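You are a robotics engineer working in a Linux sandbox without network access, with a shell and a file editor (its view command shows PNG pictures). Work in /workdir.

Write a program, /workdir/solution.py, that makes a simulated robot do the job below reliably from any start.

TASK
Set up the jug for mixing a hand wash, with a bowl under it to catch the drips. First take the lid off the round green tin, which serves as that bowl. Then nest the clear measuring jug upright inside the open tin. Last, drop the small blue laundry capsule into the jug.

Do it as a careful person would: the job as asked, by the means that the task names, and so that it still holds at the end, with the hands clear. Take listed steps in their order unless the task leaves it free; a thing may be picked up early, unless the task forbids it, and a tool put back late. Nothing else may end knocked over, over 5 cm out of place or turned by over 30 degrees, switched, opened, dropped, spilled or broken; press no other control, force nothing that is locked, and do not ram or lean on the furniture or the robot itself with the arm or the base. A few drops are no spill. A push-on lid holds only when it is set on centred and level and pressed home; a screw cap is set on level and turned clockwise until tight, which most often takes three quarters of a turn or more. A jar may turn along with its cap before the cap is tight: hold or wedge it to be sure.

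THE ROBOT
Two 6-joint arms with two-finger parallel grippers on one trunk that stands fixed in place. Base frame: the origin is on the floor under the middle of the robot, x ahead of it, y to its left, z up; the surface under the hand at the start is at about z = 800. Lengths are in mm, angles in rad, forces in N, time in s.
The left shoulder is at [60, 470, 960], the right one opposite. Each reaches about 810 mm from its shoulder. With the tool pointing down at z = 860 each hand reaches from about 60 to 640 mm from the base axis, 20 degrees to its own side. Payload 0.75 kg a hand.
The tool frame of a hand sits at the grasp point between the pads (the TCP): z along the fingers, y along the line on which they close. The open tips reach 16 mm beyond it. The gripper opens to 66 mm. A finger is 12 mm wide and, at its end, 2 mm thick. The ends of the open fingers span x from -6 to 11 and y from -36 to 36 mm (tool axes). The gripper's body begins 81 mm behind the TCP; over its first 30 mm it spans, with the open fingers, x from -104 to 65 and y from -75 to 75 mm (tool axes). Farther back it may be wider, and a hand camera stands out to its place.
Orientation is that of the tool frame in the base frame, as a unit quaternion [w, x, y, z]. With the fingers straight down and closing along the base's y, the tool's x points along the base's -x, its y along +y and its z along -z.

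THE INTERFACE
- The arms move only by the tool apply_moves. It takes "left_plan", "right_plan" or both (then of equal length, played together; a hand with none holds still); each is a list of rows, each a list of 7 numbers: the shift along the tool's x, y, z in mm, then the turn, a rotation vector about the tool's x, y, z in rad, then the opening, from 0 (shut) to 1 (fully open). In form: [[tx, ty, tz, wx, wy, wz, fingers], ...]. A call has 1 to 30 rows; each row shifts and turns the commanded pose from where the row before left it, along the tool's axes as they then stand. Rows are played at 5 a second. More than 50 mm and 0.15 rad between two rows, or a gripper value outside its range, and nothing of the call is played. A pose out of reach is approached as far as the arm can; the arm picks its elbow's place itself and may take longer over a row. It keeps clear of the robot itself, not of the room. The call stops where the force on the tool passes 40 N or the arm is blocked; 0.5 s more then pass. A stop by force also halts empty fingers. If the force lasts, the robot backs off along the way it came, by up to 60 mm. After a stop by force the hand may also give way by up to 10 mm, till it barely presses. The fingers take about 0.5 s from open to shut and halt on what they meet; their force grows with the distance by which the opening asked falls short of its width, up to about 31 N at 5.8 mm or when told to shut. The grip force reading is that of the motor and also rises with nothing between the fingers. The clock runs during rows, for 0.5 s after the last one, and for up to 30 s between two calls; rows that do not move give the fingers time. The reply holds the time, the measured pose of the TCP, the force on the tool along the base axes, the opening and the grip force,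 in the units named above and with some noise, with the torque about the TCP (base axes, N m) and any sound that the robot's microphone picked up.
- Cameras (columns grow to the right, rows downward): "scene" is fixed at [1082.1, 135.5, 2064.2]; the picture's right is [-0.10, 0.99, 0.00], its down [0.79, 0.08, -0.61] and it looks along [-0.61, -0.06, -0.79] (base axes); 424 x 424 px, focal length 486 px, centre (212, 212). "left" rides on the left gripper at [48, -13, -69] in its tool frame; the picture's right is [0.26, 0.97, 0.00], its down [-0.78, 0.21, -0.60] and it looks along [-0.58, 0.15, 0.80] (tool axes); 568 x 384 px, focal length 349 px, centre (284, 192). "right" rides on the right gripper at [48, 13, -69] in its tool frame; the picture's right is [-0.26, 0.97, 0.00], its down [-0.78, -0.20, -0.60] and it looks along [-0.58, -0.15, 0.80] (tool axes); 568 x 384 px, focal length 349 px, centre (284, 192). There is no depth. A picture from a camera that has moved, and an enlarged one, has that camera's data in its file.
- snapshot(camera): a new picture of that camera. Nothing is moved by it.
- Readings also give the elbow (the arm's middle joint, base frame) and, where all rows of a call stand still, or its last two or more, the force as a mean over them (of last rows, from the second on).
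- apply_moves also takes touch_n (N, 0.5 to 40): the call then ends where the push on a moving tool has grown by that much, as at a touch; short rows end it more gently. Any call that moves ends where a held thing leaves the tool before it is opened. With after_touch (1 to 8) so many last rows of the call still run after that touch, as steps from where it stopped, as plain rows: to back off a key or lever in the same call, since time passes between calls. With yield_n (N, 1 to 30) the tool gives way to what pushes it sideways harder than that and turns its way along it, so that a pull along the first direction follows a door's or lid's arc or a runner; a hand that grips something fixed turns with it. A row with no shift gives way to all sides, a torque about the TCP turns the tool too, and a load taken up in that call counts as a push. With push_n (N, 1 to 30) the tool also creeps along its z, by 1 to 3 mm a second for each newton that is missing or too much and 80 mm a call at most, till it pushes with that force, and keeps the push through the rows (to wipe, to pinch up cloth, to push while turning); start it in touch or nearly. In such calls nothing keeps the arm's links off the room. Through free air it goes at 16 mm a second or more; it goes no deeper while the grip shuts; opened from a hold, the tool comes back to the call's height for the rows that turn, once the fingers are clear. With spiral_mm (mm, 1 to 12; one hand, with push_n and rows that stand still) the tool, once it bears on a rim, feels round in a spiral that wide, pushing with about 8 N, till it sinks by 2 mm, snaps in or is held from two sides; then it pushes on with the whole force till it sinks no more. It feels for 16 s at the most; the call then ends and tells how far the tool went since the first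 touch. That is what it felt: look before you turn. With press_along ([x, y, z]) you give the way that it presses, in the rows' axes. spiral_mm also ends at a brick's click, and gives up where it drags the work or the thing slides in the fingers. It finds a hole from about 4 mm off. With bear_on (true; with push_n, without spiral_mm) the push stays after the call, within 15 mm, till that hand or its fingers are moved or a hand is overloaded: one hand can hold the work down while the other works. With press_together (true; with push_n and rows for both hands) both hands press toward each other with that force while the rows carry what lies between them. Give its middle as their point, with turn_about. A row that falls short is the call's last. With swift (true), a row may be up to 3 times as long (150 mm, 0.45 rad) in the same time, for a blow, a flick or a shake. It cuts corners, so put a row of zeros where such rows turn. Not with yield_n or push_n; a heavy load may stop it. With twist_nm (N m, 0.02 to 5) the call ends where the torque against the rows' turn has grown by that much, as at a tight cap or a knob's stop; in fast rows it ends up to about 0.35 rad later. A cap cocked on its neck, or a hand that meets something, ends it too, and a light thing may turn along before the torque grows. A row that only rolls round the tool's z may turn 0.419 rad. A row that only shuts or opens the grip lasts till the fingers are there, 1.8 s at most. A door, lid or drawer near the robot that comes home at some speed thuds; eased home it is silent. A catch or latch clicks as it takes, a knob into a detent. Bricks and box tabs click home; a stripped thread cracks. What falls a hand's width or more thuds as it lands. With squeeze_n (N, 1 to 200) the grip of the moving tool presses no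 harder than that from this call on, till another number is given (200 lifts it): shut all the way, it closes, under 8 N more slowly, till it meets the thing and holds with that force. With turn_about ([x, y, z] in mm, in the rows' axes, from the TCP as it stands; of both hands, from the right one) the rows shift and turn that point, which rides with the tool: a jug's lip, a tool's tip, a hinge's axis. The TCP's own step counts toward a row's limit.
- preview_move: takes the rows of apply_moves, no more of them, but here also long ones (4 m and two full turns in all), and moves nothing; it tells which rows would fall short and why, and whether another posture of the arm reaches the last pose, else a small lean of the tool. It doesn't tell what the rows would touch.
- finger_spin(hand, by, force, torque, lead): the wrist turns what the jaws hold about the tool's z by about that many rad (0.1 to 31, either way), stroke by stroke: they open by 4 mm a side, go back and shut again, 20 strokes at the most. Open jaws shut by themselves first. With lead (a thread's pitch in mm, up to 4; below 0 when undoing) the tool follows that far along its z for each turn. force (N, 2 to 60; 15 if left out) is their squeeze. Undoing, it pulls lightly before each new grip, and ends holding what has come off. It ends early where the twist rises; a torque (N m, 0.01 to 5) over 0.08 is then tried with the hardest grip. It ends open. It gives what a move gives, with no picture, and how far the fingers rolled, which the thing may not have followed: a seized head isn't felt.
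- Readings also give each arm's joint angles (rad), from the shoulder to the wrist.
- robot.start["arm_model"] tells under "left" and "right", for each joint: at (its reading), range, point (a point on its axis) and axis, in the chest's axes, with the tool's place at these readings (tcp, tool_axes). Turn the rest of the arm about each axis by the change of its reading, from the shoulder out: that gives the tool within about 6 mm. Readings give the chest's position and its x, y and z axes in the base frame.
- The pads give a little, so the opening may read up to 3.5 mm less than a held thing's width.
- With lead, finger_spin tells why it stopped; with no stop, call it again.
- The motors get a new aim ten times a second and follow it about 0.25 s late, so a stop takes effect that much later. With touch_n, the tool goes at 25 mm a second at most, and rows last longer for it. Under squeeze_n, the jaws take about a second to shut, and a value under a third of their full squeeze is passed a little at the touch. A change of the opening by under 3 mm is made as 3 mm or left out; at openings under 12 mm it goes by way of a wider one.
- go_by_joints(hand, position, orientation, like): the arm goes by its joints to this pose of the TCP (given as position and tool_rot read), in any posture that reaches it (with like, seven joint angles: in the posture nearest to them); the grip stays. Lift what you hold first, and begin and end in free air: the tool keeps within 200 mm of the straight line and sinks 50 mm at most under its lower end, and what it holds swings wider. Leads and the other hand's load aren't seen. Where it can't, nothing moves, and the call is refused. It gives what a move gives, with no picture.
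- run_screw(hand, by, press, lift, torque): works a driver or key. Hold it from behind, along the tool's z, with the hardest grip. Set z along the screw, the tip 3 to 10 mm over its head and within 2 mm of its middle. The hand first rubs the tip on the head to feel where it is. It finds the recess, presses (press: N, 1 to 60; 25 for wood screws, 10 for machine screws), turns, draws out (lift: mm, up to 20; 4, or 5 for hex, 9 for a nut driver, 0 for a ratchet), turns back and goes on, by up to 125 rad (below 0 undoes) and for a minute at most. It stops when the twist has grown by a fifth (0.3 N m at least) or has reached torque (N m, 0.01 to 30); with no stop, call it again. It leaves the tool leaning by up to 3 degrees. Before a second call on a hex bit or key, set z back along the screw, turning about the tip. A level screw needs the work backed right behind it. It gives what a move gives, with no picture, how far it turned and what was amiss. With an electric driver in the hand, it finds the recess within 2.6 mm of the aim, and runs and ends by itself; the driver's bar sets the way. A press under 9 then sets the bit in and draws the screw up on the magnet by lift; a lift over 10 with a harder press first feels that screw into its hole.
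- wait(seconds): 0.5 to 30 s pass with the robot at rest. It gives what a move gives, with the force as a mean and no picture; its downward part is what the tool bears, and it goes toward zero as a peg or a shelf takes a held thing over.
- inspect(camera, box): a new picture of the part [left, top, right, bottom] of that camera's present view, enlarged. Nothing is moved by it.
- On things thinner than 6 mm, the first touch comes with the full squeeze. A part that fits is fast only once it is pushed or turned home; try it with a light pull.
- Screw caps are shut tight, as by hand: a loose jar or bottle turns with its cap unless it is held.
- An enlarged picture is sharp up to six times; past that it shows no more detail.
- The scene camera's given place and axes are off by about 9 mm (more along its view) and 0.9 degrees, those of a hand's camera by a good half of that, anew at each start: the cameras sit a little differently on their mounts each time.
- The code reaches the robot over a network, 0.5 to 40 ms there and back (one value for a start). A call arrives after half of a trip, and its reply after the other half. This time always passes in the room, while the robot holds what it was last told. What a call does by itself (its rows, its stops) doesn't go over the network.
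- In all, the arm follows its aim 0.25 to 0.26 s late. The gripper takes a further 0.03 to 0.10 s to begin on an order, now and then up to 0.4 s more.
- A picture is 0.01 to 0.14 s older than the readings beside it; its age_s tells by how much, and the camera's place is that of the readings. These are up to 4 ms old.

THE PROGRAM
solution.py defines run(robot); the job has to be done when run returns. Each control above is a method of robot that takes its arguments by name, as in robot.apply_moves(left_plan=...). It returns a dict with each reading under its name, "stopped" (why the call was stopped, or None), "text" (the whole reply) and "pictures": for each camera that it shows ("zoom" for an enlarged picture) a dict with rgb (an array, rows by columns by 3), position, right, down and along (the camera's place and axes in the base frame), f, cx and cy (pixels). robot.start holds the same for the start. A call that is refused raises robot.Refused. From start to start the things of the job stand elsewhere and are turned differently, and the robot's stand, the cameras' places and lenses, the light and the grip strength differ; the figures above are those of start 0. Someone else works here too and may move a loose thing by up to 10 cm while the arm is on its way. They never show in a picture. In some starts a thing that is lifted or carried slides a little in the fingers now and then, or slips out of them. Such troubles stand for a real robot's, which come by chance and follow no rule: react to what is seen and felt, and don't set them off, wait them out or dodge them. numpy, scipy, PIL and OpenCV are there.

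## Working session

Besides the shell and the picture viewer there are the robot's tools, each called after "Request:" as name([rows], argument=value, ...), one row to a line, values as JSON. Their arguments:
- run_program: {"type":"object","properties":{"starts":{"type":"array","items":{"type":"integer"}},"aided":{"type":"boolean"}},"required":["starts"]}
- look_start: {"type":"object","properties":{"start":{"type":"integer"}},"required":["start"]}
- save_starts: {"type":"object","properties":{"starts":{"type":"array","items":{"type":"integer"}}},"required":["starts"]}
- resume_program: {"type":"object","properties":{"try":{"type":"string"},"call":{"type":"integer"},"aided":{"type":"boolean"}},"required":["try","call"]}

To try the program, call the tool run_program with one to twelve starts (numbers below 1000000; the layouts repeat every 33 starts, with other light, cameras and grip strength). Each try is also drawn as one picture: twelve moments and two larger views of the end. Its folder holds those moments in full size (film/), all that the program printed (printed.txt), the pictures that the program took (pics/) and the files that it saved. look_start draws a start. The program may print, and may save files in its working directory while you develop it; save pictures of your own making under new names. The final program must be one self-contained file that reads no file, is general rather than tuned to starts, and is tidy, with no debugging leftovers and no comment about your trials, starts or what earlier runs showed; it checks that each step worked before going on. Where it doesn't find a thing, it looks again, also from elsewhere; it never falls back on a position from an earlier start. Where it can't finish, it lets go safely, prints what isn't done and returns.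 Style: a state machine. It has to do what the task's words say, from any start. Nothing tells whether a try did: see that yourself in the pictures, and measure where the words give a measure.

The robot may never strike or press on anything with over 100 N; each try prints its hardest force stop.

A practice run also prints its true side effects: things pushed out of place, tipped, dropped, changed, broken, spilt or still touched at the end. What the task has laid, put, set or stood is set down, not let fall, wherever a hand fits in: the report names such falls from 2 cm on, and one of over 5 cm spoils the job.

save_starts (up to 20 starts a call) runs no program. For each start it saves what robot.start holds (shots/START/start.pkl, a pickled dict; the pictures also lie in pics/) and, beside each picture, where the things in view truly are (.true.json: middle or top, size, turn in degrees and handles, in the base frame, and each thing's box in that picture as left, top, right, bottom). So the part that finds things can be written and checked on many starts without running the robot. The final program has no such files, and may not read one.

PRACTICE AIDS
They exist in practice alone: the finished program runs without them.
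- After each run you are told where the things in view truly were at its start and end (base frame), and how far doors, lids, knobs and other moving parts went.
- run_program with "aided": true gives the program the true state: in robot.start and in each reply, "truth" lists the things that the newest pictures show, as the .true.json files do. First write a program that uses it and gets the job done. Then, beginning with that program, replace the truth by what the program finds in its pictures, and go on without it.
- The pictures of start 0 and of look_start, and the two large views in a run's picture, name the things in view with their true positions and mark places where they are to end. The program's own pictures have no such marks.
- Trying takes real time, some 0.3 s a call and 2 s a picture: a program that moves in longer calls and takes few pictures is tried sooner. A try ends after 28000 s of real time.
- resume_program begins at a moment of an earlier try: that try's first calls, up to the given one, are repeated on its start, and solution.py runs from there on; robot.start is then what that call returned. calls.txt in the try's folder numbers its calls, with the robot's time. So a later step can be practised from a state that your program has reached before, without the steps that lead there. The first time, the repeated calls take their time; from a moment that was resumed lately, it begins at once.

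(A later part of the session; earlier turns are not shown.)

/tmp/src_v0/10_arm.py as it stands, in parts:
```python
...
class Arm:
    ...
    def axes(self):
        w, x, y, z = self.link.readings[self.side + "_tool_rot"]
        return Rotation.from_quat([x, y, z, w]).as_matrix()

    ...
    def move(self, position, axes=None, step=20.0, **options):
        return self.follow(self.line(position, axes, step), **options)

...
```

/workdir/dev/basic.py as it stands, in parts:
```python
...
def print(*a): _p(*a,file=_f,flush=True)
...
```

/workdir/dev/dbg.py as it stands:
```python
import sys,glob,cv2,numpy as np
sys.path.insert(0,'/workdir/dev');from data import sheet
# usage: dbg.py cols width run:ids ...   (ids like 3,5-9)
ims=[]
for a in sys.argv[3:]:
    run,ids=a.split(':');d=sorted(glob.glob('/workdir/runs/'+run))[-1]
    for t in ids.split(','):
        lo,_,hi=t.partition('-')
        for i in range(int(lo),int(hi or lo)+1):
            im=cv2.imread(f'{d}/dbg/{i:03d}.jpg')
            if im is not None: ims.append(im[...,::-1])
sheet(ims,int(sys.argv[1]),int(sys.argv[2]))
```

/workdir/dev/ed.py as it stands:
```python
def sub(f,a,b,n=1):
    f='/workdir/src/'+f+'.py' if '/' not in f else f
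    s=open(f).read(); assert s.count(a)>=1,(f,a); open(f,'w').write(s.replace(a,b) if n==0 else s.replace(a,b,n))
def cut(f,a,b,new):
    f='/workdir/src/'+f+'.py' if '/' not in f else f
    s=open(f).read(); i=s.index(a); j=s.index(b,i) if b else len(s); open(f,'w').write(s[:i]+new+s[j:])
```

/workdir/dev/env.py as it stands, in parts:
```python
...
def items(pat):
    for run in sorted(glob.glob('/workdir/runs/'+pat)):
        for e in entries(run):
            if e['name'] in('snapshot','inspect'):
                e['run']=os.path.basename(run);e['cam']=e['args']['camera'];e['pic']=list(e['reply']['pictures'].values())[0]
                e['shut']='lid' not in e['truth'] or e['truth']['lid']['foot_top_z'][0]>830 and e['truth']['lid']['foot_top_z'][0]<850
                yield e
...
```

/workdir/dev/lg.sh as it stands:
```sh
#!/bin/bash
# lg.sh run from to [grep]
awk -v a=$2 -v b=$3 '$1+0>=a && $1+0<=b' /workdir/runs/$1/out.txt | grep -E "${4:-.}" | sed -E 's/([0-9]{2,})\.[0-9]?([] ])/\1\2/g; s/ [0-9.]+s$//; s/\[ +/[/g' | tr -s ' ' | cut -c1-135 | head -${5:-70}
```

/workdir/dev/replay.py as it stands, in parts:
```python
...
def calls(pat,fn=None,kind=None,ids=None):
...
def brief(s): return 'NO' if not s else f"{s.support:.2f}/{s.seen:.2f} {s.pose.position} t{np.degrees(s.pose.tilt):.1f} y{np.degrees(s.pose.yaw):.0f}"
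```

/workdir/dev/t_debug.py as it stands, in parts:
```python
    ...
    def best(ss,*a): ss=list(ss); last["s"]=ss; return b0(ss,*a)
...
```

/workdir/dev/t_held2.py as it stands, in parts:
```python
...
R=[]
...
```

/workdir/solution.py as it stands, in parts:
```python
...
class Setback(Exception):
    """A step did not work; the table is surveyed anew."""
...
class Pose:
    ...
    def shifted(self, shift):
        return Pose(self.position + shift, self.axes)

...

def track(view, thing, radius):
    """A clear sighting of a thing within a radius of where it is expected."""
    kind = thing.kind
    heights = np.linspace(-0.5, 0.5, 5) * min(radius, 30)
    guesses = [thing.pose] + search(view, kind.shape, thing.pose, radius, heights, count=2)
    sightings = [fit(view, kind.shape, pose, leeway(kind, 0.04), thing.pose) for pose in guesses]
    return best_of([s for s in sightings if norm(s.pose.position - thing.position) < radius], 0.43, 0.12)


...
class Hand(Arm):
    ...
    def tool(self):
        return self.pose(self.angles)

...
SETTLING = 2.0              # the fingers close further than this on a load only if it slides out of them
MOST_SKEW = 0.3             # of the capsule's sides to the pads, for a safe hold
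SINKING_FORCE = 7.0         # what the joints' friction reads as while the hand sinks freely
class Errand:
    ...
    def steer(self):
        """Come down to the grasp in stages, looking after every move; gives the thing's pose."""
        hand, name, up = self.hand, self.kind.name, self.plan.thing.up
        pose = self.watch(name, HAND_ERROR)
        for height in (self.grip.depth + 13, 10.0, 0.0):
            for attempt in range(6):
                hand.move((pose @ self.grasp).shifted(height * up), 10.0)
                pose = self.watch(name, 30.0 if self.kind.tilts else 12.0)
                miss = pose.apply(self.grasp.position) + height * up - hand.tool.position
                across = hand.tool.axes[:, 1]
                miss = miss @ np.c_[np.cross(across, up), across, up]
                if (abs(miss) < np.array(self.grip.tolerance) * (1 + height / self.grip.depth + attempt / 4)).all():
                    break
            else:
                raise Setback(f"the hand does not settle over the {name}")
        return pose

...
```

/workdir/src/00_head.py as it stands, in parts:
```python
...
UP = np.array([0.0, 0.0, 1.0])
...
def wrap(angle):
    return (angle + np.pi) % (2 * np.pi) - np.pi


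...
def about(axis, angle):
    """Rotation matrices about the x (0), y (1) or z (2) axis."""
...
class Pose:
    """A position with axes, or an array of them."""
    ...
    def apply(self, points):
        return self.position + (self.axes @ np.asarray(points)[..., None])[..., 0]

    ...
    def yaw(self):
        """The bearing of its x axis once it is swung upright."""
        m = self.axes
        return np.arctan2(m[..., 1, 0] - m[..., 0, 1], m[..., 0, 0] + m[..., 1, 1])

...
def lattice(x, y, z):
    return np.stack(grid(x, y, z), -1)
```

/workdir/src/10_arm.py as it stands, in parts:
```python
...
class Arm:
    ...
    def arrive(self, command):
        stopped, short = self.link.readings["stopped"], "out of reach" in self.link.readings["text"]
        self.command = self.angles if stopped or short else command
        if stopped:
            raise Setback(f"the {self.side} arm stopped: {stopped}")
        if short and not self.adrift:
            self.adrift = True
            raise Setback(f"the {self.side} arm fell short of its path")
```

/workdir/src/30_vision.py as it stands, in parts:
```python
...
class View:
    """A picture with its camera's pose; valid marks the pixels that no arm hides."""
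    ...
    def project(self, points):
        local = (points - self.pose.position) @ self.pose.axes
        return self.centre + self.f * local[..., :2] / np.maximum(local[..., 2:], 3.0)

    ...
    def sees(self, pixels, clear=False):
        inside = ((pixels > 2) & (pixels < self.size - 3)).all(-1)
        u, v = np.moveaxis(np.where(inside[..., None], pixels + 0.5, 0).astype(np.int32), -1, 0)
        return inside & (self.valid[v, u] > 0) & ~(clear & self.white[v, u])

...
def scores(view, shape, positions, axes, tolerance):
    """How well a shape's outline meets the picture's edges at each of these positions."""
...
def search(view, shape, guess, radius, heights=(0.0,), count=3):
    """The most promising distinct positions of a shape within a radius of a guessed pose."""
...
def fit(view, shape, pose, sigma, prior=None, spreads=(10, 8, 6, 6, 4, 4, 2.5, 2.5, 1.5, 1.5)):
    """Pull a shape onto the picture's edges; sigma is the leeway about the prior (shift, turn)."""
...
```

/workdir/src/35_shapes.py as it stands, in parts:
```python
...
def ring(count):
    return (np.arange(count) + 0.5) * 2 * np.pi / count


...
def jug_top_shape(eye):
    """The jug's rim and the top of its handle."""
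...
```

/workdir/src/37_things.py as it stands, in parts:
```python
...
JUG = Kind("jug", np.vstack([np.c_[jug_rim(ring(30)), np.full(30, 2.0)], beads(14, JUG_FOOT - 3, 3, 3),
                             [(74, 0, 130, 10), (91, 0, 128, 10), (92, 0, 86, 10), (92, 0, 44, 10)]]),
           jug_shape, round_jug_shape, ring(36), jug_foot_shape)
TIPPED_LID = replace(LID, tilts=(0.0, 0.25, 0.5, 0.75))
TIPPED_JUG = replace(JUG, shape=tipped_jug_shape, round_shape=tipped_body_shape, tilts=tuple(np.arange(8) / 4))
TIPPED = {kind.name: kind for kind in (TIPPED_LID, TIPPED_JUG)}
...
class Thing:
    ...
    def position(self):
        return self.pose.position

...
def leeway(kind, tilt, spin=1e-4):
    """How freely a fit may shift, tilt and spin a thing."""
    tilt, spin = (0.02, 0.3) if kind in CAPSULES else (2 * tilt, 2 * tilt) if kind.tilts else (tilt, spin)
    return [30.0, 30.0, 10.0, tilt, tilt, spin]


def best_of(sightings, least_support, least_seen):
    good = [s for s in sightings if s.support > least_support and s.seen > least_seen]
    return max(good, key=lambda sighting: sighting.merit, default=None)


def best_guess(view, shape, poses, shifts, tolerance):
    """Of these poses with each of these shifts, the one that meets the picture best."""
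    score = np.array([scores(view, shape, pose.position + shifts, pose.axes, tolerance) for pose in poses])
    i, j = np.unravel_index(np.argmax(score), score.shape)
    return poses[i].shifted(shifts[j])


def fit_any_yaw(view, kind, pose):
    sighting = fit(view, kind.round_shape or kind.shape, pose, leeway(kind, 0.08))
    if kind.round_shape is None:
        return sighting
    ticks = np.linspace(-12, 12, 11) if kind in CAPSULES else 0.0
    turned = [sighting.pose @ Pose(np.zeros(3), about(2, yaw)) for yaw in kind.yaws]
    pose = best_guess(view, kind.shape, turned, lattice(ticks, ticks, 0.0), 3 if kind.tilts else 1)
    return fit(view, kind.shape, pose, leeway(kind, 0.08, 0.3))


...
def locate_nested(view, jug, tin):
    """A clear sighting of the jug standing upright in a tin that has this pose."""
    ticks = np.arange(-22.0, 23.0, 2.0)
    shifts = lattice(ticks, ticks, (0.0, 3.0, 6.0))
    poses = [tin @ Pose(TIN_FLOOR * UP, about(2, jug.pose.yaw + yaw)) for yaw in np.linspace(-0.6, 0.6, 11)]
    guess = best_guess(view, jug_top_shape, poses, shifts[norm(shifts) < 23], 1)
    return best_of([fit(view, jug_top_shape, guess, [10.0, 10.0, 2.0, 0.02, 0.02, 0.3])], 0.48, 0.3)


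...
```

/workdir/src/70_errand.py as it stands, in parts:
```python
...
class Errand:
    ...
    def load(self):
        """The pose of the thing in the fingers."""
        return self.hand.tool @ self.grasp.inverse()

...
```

View /workdir/v/a.png

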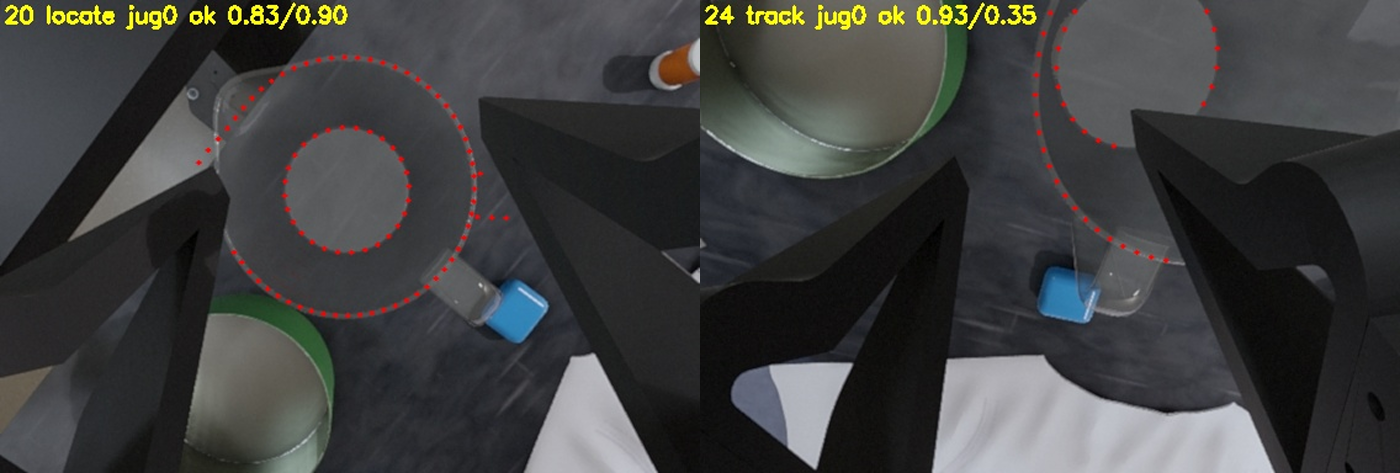

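```bash
cd /workdir/dev && cat > t_yaw1.py <<'EOF'
from env import *
D=pickle.load(open('/tmp/yaw.pk','rb'))
def mk(o):
    v=View(dict(rgb=cv2.imdecode(o['rgb'],1),f=o['f'],cx=o['c'][0],cy=o['c'][1]),Pose(*o['pose']));v.valid=cv2.imdecode(o['valid'],0);return v
if __name__=='__main__':
  Y=ring(180);out=[]
  for o in D:
    v=mk(o);s=fit(v,round_jug_shape,Pose(o['old'][2]),leeway(JUG,.08));P=s.pose;R={}
    for tol in (1,2,3):
        for nm,sh in (('h',lambda e:jug_top_shape(e)[1:]),('r',lambda e:jug_top_shape(e)[:1]),('all',jug_shape)):
            R[nm,tol]=np.array([scores(v,sh,P.position[None],P.axes@about(2,y),tol)[0] for y in Y])
    c=jug_top_shape(UP)[1]
    R['vis']=np.array([v.sees(v.project((P@Pose(np.zeros(3),about(2,y))).apply(c.points)),True).mean() for y in Y])
    R['err']=np.degrees(wrap(Y+P.yaw-np.radians(o['yaw'])));R['P']=(P.position,P.axes);out.append(R)
  pickle.dump(out,open('/tmp/yaw2.pk','wb'))
EOF
time python3 t_yaw1.py; cat > /tmp/x.py <<'EOF'
import pickle,numpy as np
np.set_printoptions(precision=2,suppress=True,linewidth=200)
D=pickle.load(open('/tmp/yaw.pk','rb'));O=pickle.load(open('/tmp/yaw2.pk','rb'))
for nm,f in [('all1',lambda R:R['all',1]),('all2',lambda R:R['all',2]),('all3',lambda R:R['all',3]),('h2',lambda R:R['h',2]),('h3',lambda R:R['h',3]),('r1',lambda R:R['r',1]),('h2+4r',lambda R:R['h',2]+4*R['r',2]),('h2+2r',lambda R:R['h',2]+2*R['r',2]),('h3+4r',lambda R:R['h',3]+4*R['r',3])]:
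    E=np.array([abs(R['err'][np.argmax(f(R))]) for R in O]);print(nm,np.histogram(E,[0,4,8,15,25,50,181])[0])
V=np.array([R['vis'][np.argmin(abs(R['err']))] for R in O]);print('vis',np.histogram(V,[0,.1,.3,.6,.9,1.1])[0])
H=np.array([R['h',2][abs(R['err'])<8].max() for R in O]);F=np.array([R['h',2][abs(R['err'])>25].max() for R in O])
print('true',np.percentile(H[V>.6],[0,2,10,50]),'false',np.percentile(F,[50,90,98,100]))
M=np.array([(R['all',2][abs(R['err'])<12].max()-R['all',2][abs(R['err'])>20].max()) for R in O]);print(np.sort(M)[:20]*100)
for i in np.argsort(M)[:8]: print(i,D[i]['tag'],'%.3f'%M[i],V[i],'%.2f %.2f'%(H[i],F[i]),D[i]['old'][:2])
EOF
python3 /tmp/x.py
```

```text
all1 [242  14   0   0   0   0]
all2 [241  15   0   0   0   0]
all3 [240  16   0   0   0   0]
h2 [200  11   0   8   5  32]
h3 [196  11   0   7   7  35]
r1 [237  16   0   0   3   0]
h2+4r [237  15   0   0   1   3]
h2+2r [232  15   0   0   3   6]
h3+4r [236  16   0   0   0   4]
vis [ 12  32  39  55 118]
true [0.71 0.83 0.87 0.97] false [0.65 0.78 0.88 0.99]
[2.29 2.39 3.93 4.6  5.2  5.74 6.11 6.16 6.4  6.55 6.72 6.73 6.83 6.94 6.98 6.99 7.01 7.01 7.04 7.05]
9 022_start173:47 0.023 0.875 0.77 0.49 (0.64, 0.38)
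60 023_start173:30 0.024 0.125 0.68 0.62 (0.81, 0.57)
232 038_start216:34 0.039 0.0 0.29 0.63 (0.63, 0.55)
130 025_start230:3 0.046 1.0 0.97 0.69 (0.98, 0.83)
152 028_start230:3 0.052 1.0 0.97 0.69 (0.97, 0.83)
81 023_start197:77 0.057 0.0 0.00 0.78 (0.82, 0.7)
187 030_start360:20 0.061 0.375 0.69 0.78 (0.95, 0.84)
210 033_start360:20 0.062 0.375 0.69 0.75 (0.94, 0.85)
real	6m50.027s
user	6m49.805s
sys	0m0.272s
```

```bash
cd /workdir/dev; cat > /tmp/x.py <<'EOF'
import glob,re,os,numpy as np
np.set_printoptions(precision=1,suppress=True,linewidth=200)
M={}
for f in sorted(glob.glob('/workdir/runs/0[234]*/out.txt')):
    if int(f[14:17])<22: continue
    cur=None
    for l in open(f):
        m=re.search(r'PLAN (\w+) (\w+) ',l)
        if m: cur=m[2]
        elif 'grip 0.0' in l or 'STATE' in l: cur=None
        elif cur and ' move ' in l:
            m=re.search(r'miss \[(.*?)\] F \[(.*?)\]',l);M.setdefault(cur,[]).append((float(m[1].split()[2]),float(m[2].split()[2]),f[14:-8]+':'+l.split()[0]))
for k,v in M.items():
    z=np.array([x[0] for x in v]);F=np.array([x[1] for x in v]);print(k,len(v),'miss',np.percentile(z,[50,90,99,100]),'F',np.percentile(F,[50,90,99,100]));print('  ',sorted(v)[-5:])
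from replay import *
E=[]
for run in sorted(glob.glob('/workdir/runs/0[234]*')):
    if not os.path.exists(run+'/out.txt') or int(os.path.basename(run)[:3])<23: continue
    ok={int(m[1]):float(m[2]) for l in open(run+'/out.txt') if (m:=re.search(r'#(\d+) locate_nested jug\d ok .* yaw (\S+)',l))}
    if not ok: continue
    for tag,v,f,a,e in calls(os.path.basename(run),'locate_nested',None,ok):
        t=(e.get('truth') or {}).get('measuring jug')
        if t and 'yaw' in t: E.append((abs((ok[int(tag.split(':')[1])]-t['yaw']+180)%360-180),tag))
print(len(E),[(round(a),b) for a,b in sorted(E)[-8:]])
EOF
timeout 500 python3 - < /tmp/x.py
```

```text
lid 261 miss [ 0.4  1.8 16.2 18.8] F [5.9 6.8 7.9 8.8]
   [(15.4, -0.4, '022_start197:196'), (15.6, 1.2, '022_start197:202'), (17.2, 0.8, '022_start197:193'), (17.4, 3.5, '022_start197:190'), (18.8, 0.0, '022_start197:187')]
jug 550 miss [ 0.2  2.7 28.8 45.1] F [ 5.7  7.1  8.3 13.4]
   [(30.6, -3.5, '022_start182:273'), (32.5, 8.0, '022_start182:133'), (34.2, -1.0, '022_start182:174'), (39.7, 3.6, '022_start182:166'), (45.1, 4.0, '022_start182:164')]
capsule 339 miss [ -0.5   2.  272.4 327.3] F [ 5.   6.3  9.6 12.5]
   [(263.4, 3.8, '022_start173:179'), (277.9, -11.0, '022_start173:185'), (289.9, 9.8, '022_start173:182'), (308.0, -4.3, '022_start173:191'), (327.3, 5.4, '022_start173:188')]
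148 [(11, '023_start176:80'), (14, '033_start360:72'), (30, '030_start360:71'), (31, '038_start216:93'), (33, '028_start313:68'), (34, '036_start346:84'), (36, '038_start232:43'), (44, '038_start216:106')]
```

```bash
cd /workdir/dev && cat > /tmp/x.py <<'EOF'
from ed import *
s=open('/workdir/src/37_things.py').read()
if 'ring(180)' not in s:
  sub('37_things','jug_shape, round_jug_shape, ring(36), jug_foot_shape)','jug_shape, round_jug_shape, ring(180), jug_foot_shape)')
  sub('37_things','''round_shape=tipped_body_shape, tilts=tuple(np.arange(8) / 4))''','''round_shape=tipped_body_shape, yaws=ring(36),
                     tilts=tuple(np.arange(8) / 4))''')
  sub('37_things','''    return best_of([fit(view, jug_top_shape, guess, [10.0, 10.0, 2.0, 0.02, 0.02, 0.3])], 0.48, 0.3)
''','''    sigma = [10.0, 10.0, 2.0, 0.02, 0.02, 0.3]
    guess = best_yaw(view, jug_top_shape, fit(view, jug_top_shape, guess, sigma).pose, np.linspace(-1, 1, 57))
    return best_of([fit(view, jug_top_shape, guess, sigma)], 0.48, 0.3)
''')
  sub('37_things','''def fit_any_yaw(''','''def best_yaw(view, shape, pose, yaws, ticks=0.0, tolerance=1):
    """A pose, turned by one of these yaws and shifted by these ticks so that it meets the picture best."""
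    turned = [pose @ Pose(np.zeros(3), about(2, yaw)) for yaw in yaws]
    return best_guess(view, shape, turned, lattice(ticks, ticks, 0.0), tolerance)


def fit_any_yaw(''')
  sub('37_things','''    turned = [sighting.pose @ Pose(np.zeros(3), about(2, yaw)) for yaw in kind.yaws]
    pose = best_guess(view, kind.shape, turned, lattice(ticks, ticks, 0.0), 3 if kind.tilts else 1)
''','''    pose = best_yaw(view, kind.shape, sighting.pose, kind.yaws, ticks, 3 if kind.tilts else 1)
''')
import glob,re,os,numpy as np
M={}
for f in sorted(glob.glob('/workdir/runs/0[234]*/out.txt')):
    if int(f[14:17])<23: continue
    cur=None
    for l in open(f):
        m=re.search(r'PLAN (\w+) (\w+) ',l)
        if m: cur=m[2]
        elif 'grip 0.0' in l or 'STATE' in l: cur=None
        elif cur and ' move ' in l:
            m=re.search(r'miss \[(.*?)\] F \[(.*?)\]',l);M.setdefault(cur,[]).append((float(m[1].split()[2]),float(m[2].split()[2]),f[14:-8]+':'+l.split()[0]))
for k,v in M.items():
    z=np.array([x[0] for x in v]);F=np.array([x[1] for x in v]);print(k,len(v),'miss',np.percentile(z,[50,90,99,100]).round(1),'F',np.percentile(F,[50,90,99,100]).round(1));print('  ',sorted(v)[-5:])
from replay import *
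E=[];tt=[]
for run in sorted(glob.glob('/workdir/runs/0[234]*')):
    if not os.path.exists(run+'/out.txt') or int(os.path.basename(run)[:3])<23: continue
    ok={int(m[1]):m[2] for l in open(run+'/out.txt') if (m:=re.search(r'#(\d+) locate_nested jug\d (ok|NO)',l))}
    for tag,v,f,a,e in calls(os.path.basename(run),'locate_nested',None,ok or {-1}):
        t=(e.get('truth') or {}).get('measuring jug');t0=time.time();s=f(v,*a);tt.append(time.time()-t0);was=ok[int(tag.split(':')[1])]=='ok'
        if bool(s)!=was: print('CHANGED',tag,was,brief(s),t and t['centre'])
        if s and t and 'yaw' in t: E.append((abs((np.degrees(s.pose.yaw)-t['yaw']+180)%360-180),tag))
print(len(E),len(tt),np.mean(tt),[(round(a),b) for a,b in sorted(E)[-8:]])
EOF
timeout 560 python3 - < /tmp/x.py
```

```text
lid 219 miss [0.4 1.7 3.  3. ] F [5.9 6.8 7.7 8.4]
   [(2.6, 7.6, '023_start169:29'), (2.8, 5.4, '024_start218:23'), (3.0, 1.3, '028_start314:23'), (3.0, 4.5, '024_start219:28'), (3.0, 6.1, '023_start197:24')]
jug 410 miss [0.2 2.  4.3 5.5] F [5.8 7.1 8.1 8.7]
   [(4.3, 6.4, '038_start216:106'), (4.9, 7.6, '024_start216:174'), (5.1, -5.3, '023_start166:494'), (5.3, 3.4, '033_start156:112'), (5.5, 6.3, '024_start216:176')]
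capsule 299 miss [-0.5  1.8  6.3 16.3] F [ 5.   6.3  8.1 11.5]
   [(5.8, 4.4, '023_start174:242'), (6.2, 8.6, '024_start216:218'), (11.4, 6.0, '023_start166:446'), (15.7, 4.4, '038_start306:79'), (16.3, 2.2, '038_start174:77')]
CHANGED 023_start172:43 False 0.55/0.90 [291.8 -52.1 801.4] t2.0 y-169 [292.0, -27.0, 881.0]
CHANGED 033_start232:81 False 0.52/0.88 [ 419.3 -189.8  783.8] t8.3 y116 [329.0, 142.0, 872.0]
CHANGED 038_start232:19 False 0.59/0.74 [ 419.1 -188.8  786.4] t8.8 y118 [305.0, 120.0, 872.0]
151 304 0.44653690723996414 [(3, '024_start218:44'), (3, '033_start355:69'), (3, '024_start218:58'), (3, '038_start361:68'), (14, '033_start360:72'), (27, '030_start360:71'), (66, '033_start232:81'), (88, '038_start232:19')]
```

```bash
cd /workdir && dev/lg.sh 038_start306 70 100 'move|grip|fly|push' 24; echo; dev/lg.sh 038_start232 52 62 'tin|nested' 8; grep -h "locate_nested jug. NO" runs/0[234]*/out.txt | awk '{print $6}' | sort | tail -8 | tr '\n' ' '; echo;  grep -h "locate_nested jug. ok" runs/0[234]*/out.txt | awk '{print $6}' | sort | head -14 | tr '\n' ' '; python3 dev/dbg.py 2 600 '038_start232:18,19' '030_start360:71' '023_start172:43'
```

```text
70 move r [495 -19 825] miss [2. 0.4 1.9] F [-13 -9.1 -3.3] gap 60 str 574
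72 move r [495 -19 815] miss [0.6 -0.2 -0.8] F [6.8 2.6 4.3] gap 60 str 572
75 grip 60 60 [496 -19 814]
79 move r [495 -15 851] miss [3.9 1. 15] F [-4.9 -4. 4.4] gap 60 str 576
81 move r [495 -15 852] miss [0.8 0.9 2.2] F [-25 -18 -0.1] gap 60 str 578
83 move r [496 -14 826 ] miss [2.2 1.5 5.1] F [5.7 3.6 4.2] gap 60 str 577
85 move r [495 -14 826 ] miss [-2. -0.2 -4.9] F [-26 -16 4. ] gap 60 str 578
87 move r [495 -14 815] miss [0.9 1.2 4.6] F [-1.8 -2. 4.9] gap 60 str 577
89 move r [495 -14 816 ] miss [1.7 1. 3.5] F [-1.2 1.1 4. ] gap 60 str 578
91 grip 0.0 31 [496 -14 814]
92 move r [496 -14 832] miss [3.2 1.4 7.3] F [2. 1.6 -7.5] gap 31 str 580
94 move r [495 -14 915] miss [2.6 -0.2 9. ] F [-0.2 1.5 -8.3] gap 31 str 585
96 move r [475 -230 915] miss [1.7 0.5 9.1] F [19 5.6 -4.4] gap 31 str 482
98 move r [462 -367 915] miss [-0.5 0.8 6.8] F [10 0.3 -2.8] gap 31 str 458
100 move r [462 -367 832] miss [3.2 2.5 10 ] F [4. -1.9 5.4] gap 31 str 448

57 #17 locate tin0 ok 0.81/0.94 [461 -149 793] tilt 0.5 yaw -0 err [12 -19 -6.5]
57 #18 track tin0 ok 0.80/0.94 [461 -150 793] tilt 0.5 yaw 0 err [12 -20 -6.4]
57 #19 locate_nested jug0 NO 0.37/0.71 [421 -186 789] tilt 6.1 yaw 176 err [104 -312 -10]
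0.29/0.79 0.30/0.35 0.31/0.42 0.31/0.47 0.34/0.75 0.37/0.71 0.40/0.86 0.44/0.94 
0.65/0.78 0.68/0.75 0.70/0.67 0.71/0.85 0.73/0.54 0.73/0.61 0.74/0.58 0.74/0.58 0.75/0.62 0.75/0.72 0.75/0.72 0.75/0.82 0.76/0.50 0.76/0.57 
```

View /workdir/v/a.png

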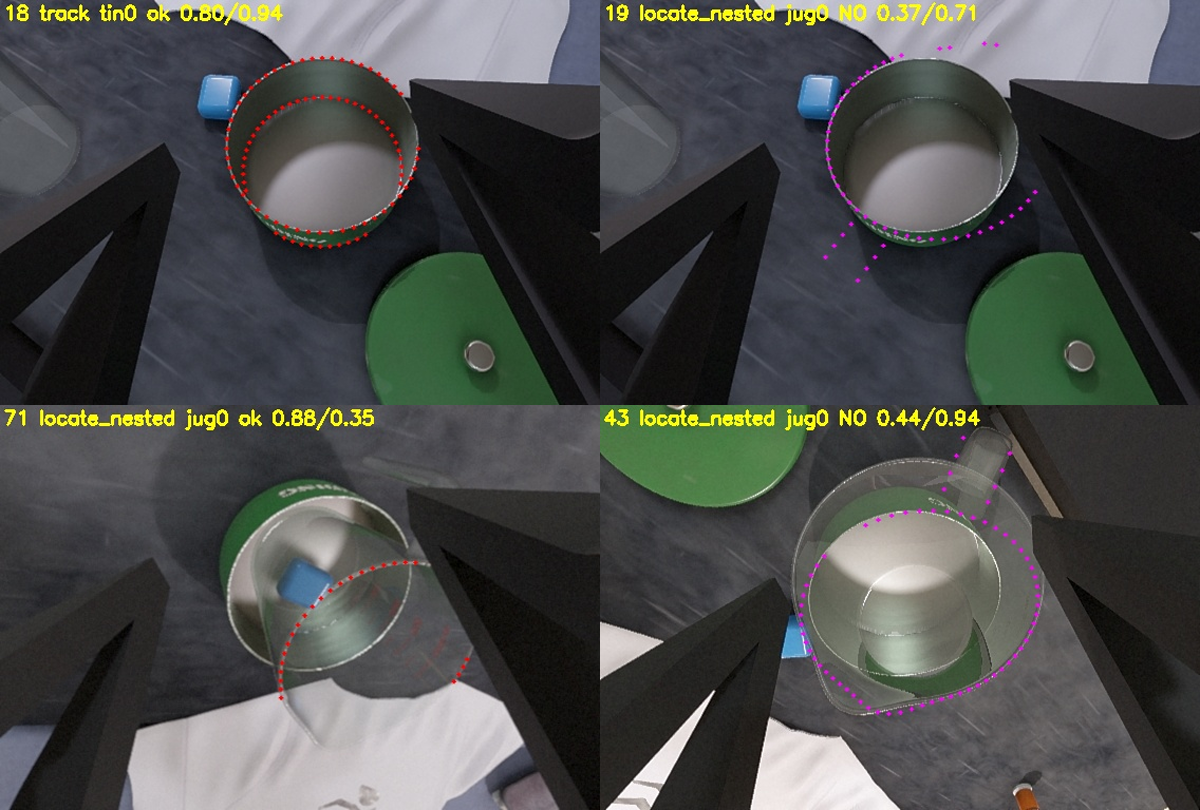

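```bash
cd /workdir/dev && cat > /tmp/x.py <<'EOF'
from ed import *
s=open('/workdir/src/10_arm.py').read()
if 'halted' not in s:
  cut('37_things','    sigma = [10.0, 10.0, 2.0, 0.02, 0.02, 0.3]\n','\n\ndef track(','''    guess = best_yaw(view, jug_top_shape, guess, np.linspace(-0.8, 0.8, 47), (-1.0, 0.0, 1.0))
    return best_of([fit(view, jug_top_shape, guess, [10.0, 10.0, 2.0, 0.02, 0.02, 0.3])], 0.56, 0.3)
''')
  cut('10_arm','        self.command = self.angles if stopped or short else command\n',None,'''        halted = stopped and not np.array_equal(command, self.command)
        self.command = self.angles if halted or short else command
        if stopped or (short and not self.adrift):
            self.adrift = True
            raise Setback(stopped or f"the {self.side} arm fell short of its path")
''')
  sub('70_errand','''                hand.move((pose @ self.grasp).shifted(height * up), 10.0)
''','''                aim = (pose @ self.grasp).shifted(height * up)
                hand.move(aim, 10.0)
                if (hand.tool.position - aim.position) @ up > HELD_UP:
                    raise Setback(f"the hand has met something on its way down to the {name}")
''')
  sub('70_errand','MOST_SKEW = ','HELD_UP = 10.0              # a free hand ends less far short of its aim than this\nMOST_SKEW = ')
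from replay import *
import env
E=[];S={True:[],False:[]}
b0=env.best_of;last=[]
env.best_of=lambda ss,*a:(last.append(ss[0]),b0(ss,*a))[1]
for run in sorted(glob.glob('/workdir/runs/0[234]*')):
    if not os.path.exists(run+'/out.txt') or int(os.path.basename(run)[:3])<23: continue
    ok={int(m[1]):m[2] for l in open(run+'/out.txt') if (m:=re.search(r'#(\d+) locate_nested jug\d (ok|NO)',l))}
    for tag,v,f,a,e in calls(os.path.basename(run),'locate_nested',None,ok or {-1}):
        t=(e.get('truth') or {}).get('measuring jug');s=f(v,*a);was=ok[int(tag.split(':')[1])]=='ok';S[was].append(round(last[-1].support,2))
        if bool(s)!=was: print('CHANGED',tag,was,brief(last[-1]),t and t['centre'])
        if s and t and 'yaw' in t: E.append((abs((np.degrees(s.pose.yaw)-t['yaw']+180)%360-180),tag))
print(len(E),[(round(a),b) for a,b in sorted(E)[-6:]]);print(sorted(S[True])[:8],sorted(S[False])[-8:])
EOF
timeout 560 python3 - < /tmp/x.py; cd ..; cat src/*.py dev/t_debug.py > solution.py
```

```text
Traceback (most recent call last):
  File "<stdin>", line 27, in <module>
NameError: name 're' is not defined. Did you forget to import 're'?
```

Request:
run_program(starts=[404,306,174,216,173,197,204,310,166,360], aided=true)

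```text
start 404: the program ran to its end; ended at 208 s after 136 calls; force stops 0; side effects: none; picture: runs/042_start404/film.png
truly, at the start (base frame, mm): mending tin middle [370.0, -299.0, 830.0], turned -90.0 degrees; measuring jug middle [352.0, -126.0, 872.0], turned -1.0 degrees; laundry capsule middle [499.0, -115.0, 809.0], turned -87.0 degrees; lid middle [370.0, -299.0, 863.0], turned -90.0 degrees; chevron reflector middle [554.0, -430.0, 800.0], its own corners [[527.0, -392.0, 800.0], [527.0, -468.0, 800.0], [590.0, -430.0, 800.0], [590.0, -430.0, 800.0]], 100% lying open; reflector strip middle [570.0, 460.0, 800.0], its own corners [[563.0, 531.0, 800.0], [553.0, 391.0, 800.0], [578.0, 389.0, 800.0], [588.0, 529.0, 800.0]], 100% lying open
truly, at the end (base frame, mm): mending tin middle [371.0, -299.0, 830.0], turned -90.0 degrees; measuring jug middle [390.0, -299.0, 876.0], turned -1.0 degrees; laundry capsule middle [381.0, -303.0, 817.0], turned 40.0 degrees; lid middle [424.0, -490.0, 817.0], turned -88.0 degrees; pressing cloth middle [463.0, 699.0, 801.0], its own corners [[296.0, 816.0, 801.0], [300.0, 592.0, 801.0], [620.0, 591.0, 801.0], [616.0, 815.0, 801.0]], 100% lying open
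truly, parts that move: dial turns from 0 (shut) to 355 (open) degrees: 0 at the start, 0 to 0 on the way, 0 at the end
DROP_CAPSULE: the capsule is no longer where it was

start 306: the program ran to its end; ended at 353 s after 208 calls; force stops 0; side effects: none; picture: runs/042_start306/film.png
truly, at the start (base frame, mm): mending tin middle [370.0, 13.0, 830.0], turned -90.0 degrees; measuring jug middle [441.0, 264.0, 872.0], turned 120.0 degrees; laundry capsule middle [492.0, -10.0, 809.0], turned 72.0 degrees; lid middle [370.0, 13.0, 863.0], turned -90.0 degrees; thread spool middle [470.0, 413.0, 821.0], turned -90.0 degrees; chevron reflector middle [554.0, -380.0, 800.0], its own corners [[527.0, -342.0, 800.0], [527.0, -418.0, 800.0], [590.0, -380.0, 800.0], [590.0, -380.0, 800.0]], 100% lying open
truly, at the end (base frame, mm): mending tin middle [370.0, 12.0, 830.0], turned -91.0 degrees; measuring jug middle [367.0, 29.0, 876.0], turned 95.0 degrees; laundry capsule middle [373.0, 31.0, 817.0], turned 154.0 degrees; lint roller middle [310.0, -750.0, 826.0], turned -78.0 degrees; ruler middle [410.0, -750.0, 801.0], turned -94.0 degrees
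truly, parts that move: dial turns from 0 (shut) to 355 (open) degrees: 0 at the start, 0 to 0 on the way, 0 at the end
RELAY: the hand has met something on its way down to the capsule

start 174: the program ran to its end; ended at 302 s after 186 calls; force stops 0; side effects: none; picture: runs/042_start174/film.png
truly, at the start (base frame, mm): mending tin middle [370.0, 13.0, 830.0], turned -90.0 degrees; measuring jug middle [441.0, 264.0, 872.0], turned 120.0 degrees; laundry capsule middle [492.0, -10.0, 809.0], turned 72.0 degrees; lid middle [370.0, 13.0, 863.0], turned -90.0 degrees; thread spool middle [470.0, 413.0, 821.0], turned -90.0 degrees; chevron reflector middle [554.0, -380.0, 800.0], its own corners [[527.0, -342.0, 800.0], [527.0, -418.0, 800.0], [590.0, -380.0, 800.0], [590.0, -380.0, 800.0]], 100% lying open
truly, at the end (base frame, mm): mending tin middle [370.0, 12.0, 830.0], turned -90.0 degrees; measuring jug middle [368.0, 32.0, 876.0], turned 98.0 degrees; laundry capsule middle [373.0, 14.0, 817.0], turned 70.0 degrees; thread spool middle [470.0, 413.0, 821.0], turned -90.0 degrees; lint roller middle [310.0, -750.0, 826.0], turned -78.0 degrees
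truly, parts that move: dial turns from 0 (shut) to 355 (open) degrees: 0 at the start, 0 to 0 on the way, 0 at the end

start 216: the program ran to its end; ended at 462 s after 264 calls; force stops 0; side effects: none; picture: runs/042_start216/film.png
truly, at the start (base frame, mm): mending tin middle [420.0, -146.0, 830.0], turned -90.0 degrees; measuring jug middle [449.0, 112.0, 872.0], turned -153.0 degrees; laundry capsule middle [532.0, -123.0, 809.0], turned -118.0 degrees; lid middle [420.0, -146.0, 863.0], turned -90.0 degrees; thread spool middle [520.0, 254.0, 821.0], turned -90.0 degrees
truly, at the end (base frame, mm): mending tin middle [419.0, -147.0, 830.0], turned -90.0 degrees; measuring jug middle [404.0, -146.0, 876.0], turned -172.0 degrees; laundry capsule middle [435.0, -134.0, 817.0], turned -155.0 degrees; lint roller middle [360.0, -600.0, 826.0], turned -78.0 degrees; ruler middle [460.0, -600.0, 801.0], turned -94.0 degrees; lid middle [473.0, -345.0, 817.0], turned -94.0 degrees; pencil middle [520.0, -580.0, 804.0], turned -81.0 degrees; linen spray bottle trigger middle [620.0, -729.0, 980.0], turned to -0.0 degrees (shut 0.0, open 20.0)
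truly, parts that move: dial turns from 0 (shut) to 355 (open) degrees: 0 at the start, 0 to 0 on the way, 0 at the end; linen spray bottle trigger turns from 0 (shut) to 20 (open) degrees: -0 at the start, -0 to -0 on the way, -0 at the end
RELAY: the capsule is no longer where it was
RELAY: the hand has met something on its way down to the capsule

start 173: the program ran to its end; ended at 182 s after 126 calls; force stops 0; side effects: none; picture: runs/042_start173/film.png
truly, at the start (base frame, mm): mending tin middle [370.0, -299.0, 830.0], turned -90.0 degrees; measuring jug middle [352.0, -126.0, 872.0], turned -1.0 degrees; laundry capsule middle [499.0, -115.0, 809.0], turned -87.0 degrees; lid middle [370.0, -299.0, 863.0], turned -90.0 degrees; chevron reflector middle [554.0, -430.0, 800.0], its own corners [[527.0, -392.0, 800.0], [527.0, -468.0, 800.0], [590.0, -430.0, 800.0], [590.0, -430.0, 800.0]], 100% lying open; reflector strip middle [570.0, 460.0, 800.0], its own corners [[563.0, 531.0, 800.0], [553.0, 391.0, 800.0], [578.0, 389.0, 800.0], [588.0, 529.0, 800.0]], 100% lying open
truly, at the end (base frame, mm): mending tin middle [369.0, -299.0, 830.0], turned -90.0 degrees; measuring jug middle [388.0, -300.0, 876.0], turned -2.0 degrees; laundry capsule middle [387.0, -286.0, 817.0], turned -148.0 degrees; lid middle [428.0, -491.0, 817.0], turned -87.0 degrees; pressing cloth middle [463.0, 699.0, 801.0], its own corners [[296.0, 816.0, 801.0], [300.0, 592.0, 801.0], [620.0, 591.0, 801.0], [616.0, 815.0, 801.0]], 100% lying open; chevron reflector middle [554.0, -430.0, 800.0], its own corners [[527.0, -392.0, 800.0], [527.0, -468.0, 800.0], [590.0, -430.0, 800.0], [590.0, -430.0, 800.0]], 100% lying open
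truly, parts that move: dial turns from 0 (shut) to 355 (open) degrees: 0 at the start, 0 to 0 on the way, 0 at the end

start 197: the program ran to its end; ended at 193 s after 123 calls; force stops 0; side effects: none; picture: runs/042_start197/film.png
truly, at the start (base frame, mm): mending tin middle [320.0, -303.0, 830.0], turned -90.0 degrees; measuring jug middle [283.0, -59.0, 872.0], turned -96.0 degrees; laundry capsule middle [485.0, -107.0, 809.0], turned 30.0 degrees; lid middle [320.0, -303.0, 863.0], turned -90.0 degrees; chevron reflector middle [504.0, -430.0, 800.0], its own corners [[477.0, -392.0, 800.0], [477.0, -468.0, 800.0], [540.0, -430.0, 800.0], [540.0, -430.0, 800.0]], 100% lying open; reflector strip middle [520.0, 460.0, 800.0], its own corners [[513.0, 531.0, 800.0], [503.0, 391.0, 800.0], [528.0, 389.0, 800.0], [538.0, 529.0, 800.0]], 100% lying open; pressing cloth middle [413.0, 699.0, 801.0], its own corners [[246.0, 816.0, 801.0], [250.0, 592.0, 801.0], [570.0, 591.0, 801.0], [566.0, 815.0, 801.0]], 100% lying open
truly, at the end (base frame, mm): mending tin middle [320.0, -304.0, 830.0], turned -90.0 degrees; measuring jug middle [320.0, -320.0, 876.0], turned -96.0 degrees; laundry capsule middle [310.0, -315.0, 817.0], turned -176.0 degrees; lid middle [346.0, -504.0, 817.0], turned -93.0 degrees; pressing cloth middle [413.0, 699.0, 801.0], its own corners [[246.0, 816.0, 801.0], [250.0, 592.0, 801.0], [570.0, 591.0, 801.0], [566.0, 815.0, 801.0]], 100% lying open; chevron reflector middle [504.0, -430.0, 800.0], its own corners [[477.0, -392.0, 800.0], [477.0, -468.0, 800.0], [540.0, -430.0, 800.0], [540.0, -430.0, 800.0]], 100% lying open; reflector strip middle [520.0, 460.0, 800.0], its own corners [[513.0, 531.0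, 800.0], [503.0, 391.0, 800.0], [528.0, 389.0, 800.0], [538.0, 529.0, 800.0]], 100% lying open
truly, parts that move: dial turns from 0 (shut) to 355 (open) degrees: 0 at the start, 0 to 0 on the way, 0 at the end

start 204: the program ran to its end; ended at 245 s after 144 calls; force stops 0; side effects: none; picture: runs/042_start204/film.png
truly, at the start (base frame, mm): mending tin middle [320.0, -167.0, 830.0], turned -90.0 degrees; measuring jug middle [264.0, 116.0, 872.0], turned 122.0 degrees; laundry capsule middle [437.0, 10.0, 809.0], turned -23.0 degrees; lid middle [320.0, -167.0, 863.0], turned -90.0 degrees; thread spool middle [420.0, 233.0, 821.0], turned -90.0 degrees
truly, at the end (base frame, mm): mending tin middle [321.0, -167.0, 830.0], turned -90.0 degrees; measuring jug middle [309.0, -156.0, 876.0], turned 135.0 degrees; laundry capsule middle [304.0, -167.0, 817.0], turned -30.0 degrees; lid middle [372.0, -360.0, 817.0], turned -86.0 degrees; dial middle [520.0, -690.0, 848.0], turned to 0.0 degrees (shut 0.0, open 355.0); chevron reflector middle [504.0, -380.0, 800.0], its own corners [[477.0, -342.0, 800.0], [477.0, -418.0, 800.0], [540.0, -380.0, 800.0], [540.0, -380.0, 800.0]], 100% lying open; lint roller middle [260.0, -750.0, 826.0], turned -78.0 degrees; pencil middle [420.0, -730.0, 804.0], turned -81.0 degrees; ruler middle [360.0, -750.0, 801.0], turned -94.0 degrees; thread spool middle [420.0, 233.0, 821.0], turned -90.0 degrees
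truly, parts that move: dial turns from 0 (shut) to 355 (open) degrees: 0 at the start, 0 to 0 on the way, 0 at the end
NEST_JUG: the jug is no longer where it was

start 310: the program ran to its end; ended at 503 s after 279 calls; force stops 0; side effects: none; picture: runs/042_start310/film.png
truly, at the start (base frame, mm): mending tin middle [370.0, -276.0, 830.0], turned -90.0 degrees; measuring jug middle [326.0, 0.0, 872.0], turned 8.0 degrees; laundry capsule middle [525.0, -136.0, 809.0], turned -3.0 degrees; lid middle [370.0, -276.0, 863.0], turned -90.0 degrees; chevron reflector middle [554.0, -330.0, 800.0], its own corners [[527.0, -292.0, 800.0], [527.0, -368.0, 800.0], [590.0, -330.0, 800.0], [590.0, -330.0, 800.0]], 100% lying open
truly, at the end (base frame, mm): mending tin middle [370.0, -281.0, 830.0], turned -91.0 degrees; measuring jug middle [374.0, -270.0, 876.0], turned 92.0 degrees; laundry capsule middle [371.0, -281.0, 817.0], turned 37.0 degrees; lid middle [460.0, -450.0, 817.0], turned -87.0 degrees; lint roller middle [310.0, -700.0, 826.0], turned -78.0 degrees; ruler middle [410.0, -700.0, 801.0], turned -94.0 degrees; pencil middle [470.0, -680.0, 804.0], turned -81.0 degrees; dial middle [570.0, -640.0, 848.0], turned to 0.0 degrees (shut 0.0, open 355.0)
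truly, parts that move: dial turns from 0 (shut) to 355 (open) degrees: 0 at the start, 0 to 0 on the way, 0 at the end
NEST_JUG: stopped in row 7 (right hand): the held thing left the tool; the commanded pose is now the measured one
NEST_JUG: the jug does not settle over the tin

start 166: the program ran to its end; ended at 270 s after 160 calls; force stops 0; side effects: none; picture: runs/042_start166/film.png
truly, at the start (base frame, mm): mending tin middle [448.0, -130.0, 830.0], turned -90.0 degrees; measuring jug middle [305.0, 120.0, 872.0], turned -154.0 degrees; laundry capsule middle [458.0, -9.0, 809.0], turned 27.0 degrees; lid middle [448.0, -130.0, 863.0], turned -90.0 degrees
truly, at the end (base frame, mm): mending tin middle [449.0, -130.0, 830.0], turned -90.0 degrees; measuring jug middle [442.0, -132.0, 876.0], turned -166.0 degrees; laundry capsule middle [463.0, -134.0, 817.0], turned 151.0 degrees; lid middle [373.0, -314.0, 817.0], turned -85.0 degrees; dial middle [520.0, -690.0, 848.0], turned to 0.0 degrees (shut 0.0, open 355.0); lint roller middle [260.0, -750.0, 826.0], turned -78.0 degrees; ruler middle [360.0, -750.0, 801.0], turned -94.0 degrees; pencil middle [420.0, -730.0, 804.0], turned -81.0 degrees; chevron reflector middle [504.0, -380.0, 800.0], its own corners [[477.0, -342.0, 800.0], [477.0, -418.0, 800.0], [540.0, -380.0, 800.0], [540.0, -380.0, 800.0]], 100% lying open; kitchen timer middle [520.0, -690.0, 817.0], turned -102.0 degrees
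truly, parts that move: dial turns from 0 (shut) to 355 (open) degrees: 0 at the start, 0 to 0 on the way, 0 at the end
NEST_JUG: the jug is no longer where it was

start 360: the program ran to its end; ended at 323 s after 185 calls; force stops 0; side effects: none; picture: runs/042_start360/film.png
truly, at the start (base frame, mm): mending tin middle [440.0, -80.0, 830.0], turned -90.0 degrees; measuring jug middle [461.0, 163.0, 872.0], turned 175.0 degrees; laundry capsule middle [508.0, 52.0, 809.0], turned 175.0 degrees; lid middle [440.0, -80.0, 863.0], turned -90.0 degrees; thread spool middle [540.0, 320.0, 821.0], turned -90.0 degrees
truly, at the end (base frame, mm): mending tin middle [441.0, -80.0, 830.0], turned -90.0 degrees; measuring jug middle [421.0, -75.0, 876.0], turned 164.0 degrees; laundry capsule middle [436.0, -82.0, 817.0], turned -100.0 degrees; lint roller middle [310.0, -700.0, 826.0], turned -78.0 degrees; ruler middle [410.0, -700.0, 801.0], turned -94.0 degrees; pencil middle [470.0, -680.0, 804.0], turned -81.0 degrees; lid middle [448.0, -279.0, 817.0], turned -89.0 degrees; dial middle [570.0, -640.0, 848.0], turned to 0.0 degrees (shut 0.0, open 355.0)
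truly, parts that move: dial turns from 0 (shut) to 355 (open) degrees: 0 at the start, 0 to 0 on the way, 0 at the end
DROP_CAPSULE: the capsule is no longer where it was
```

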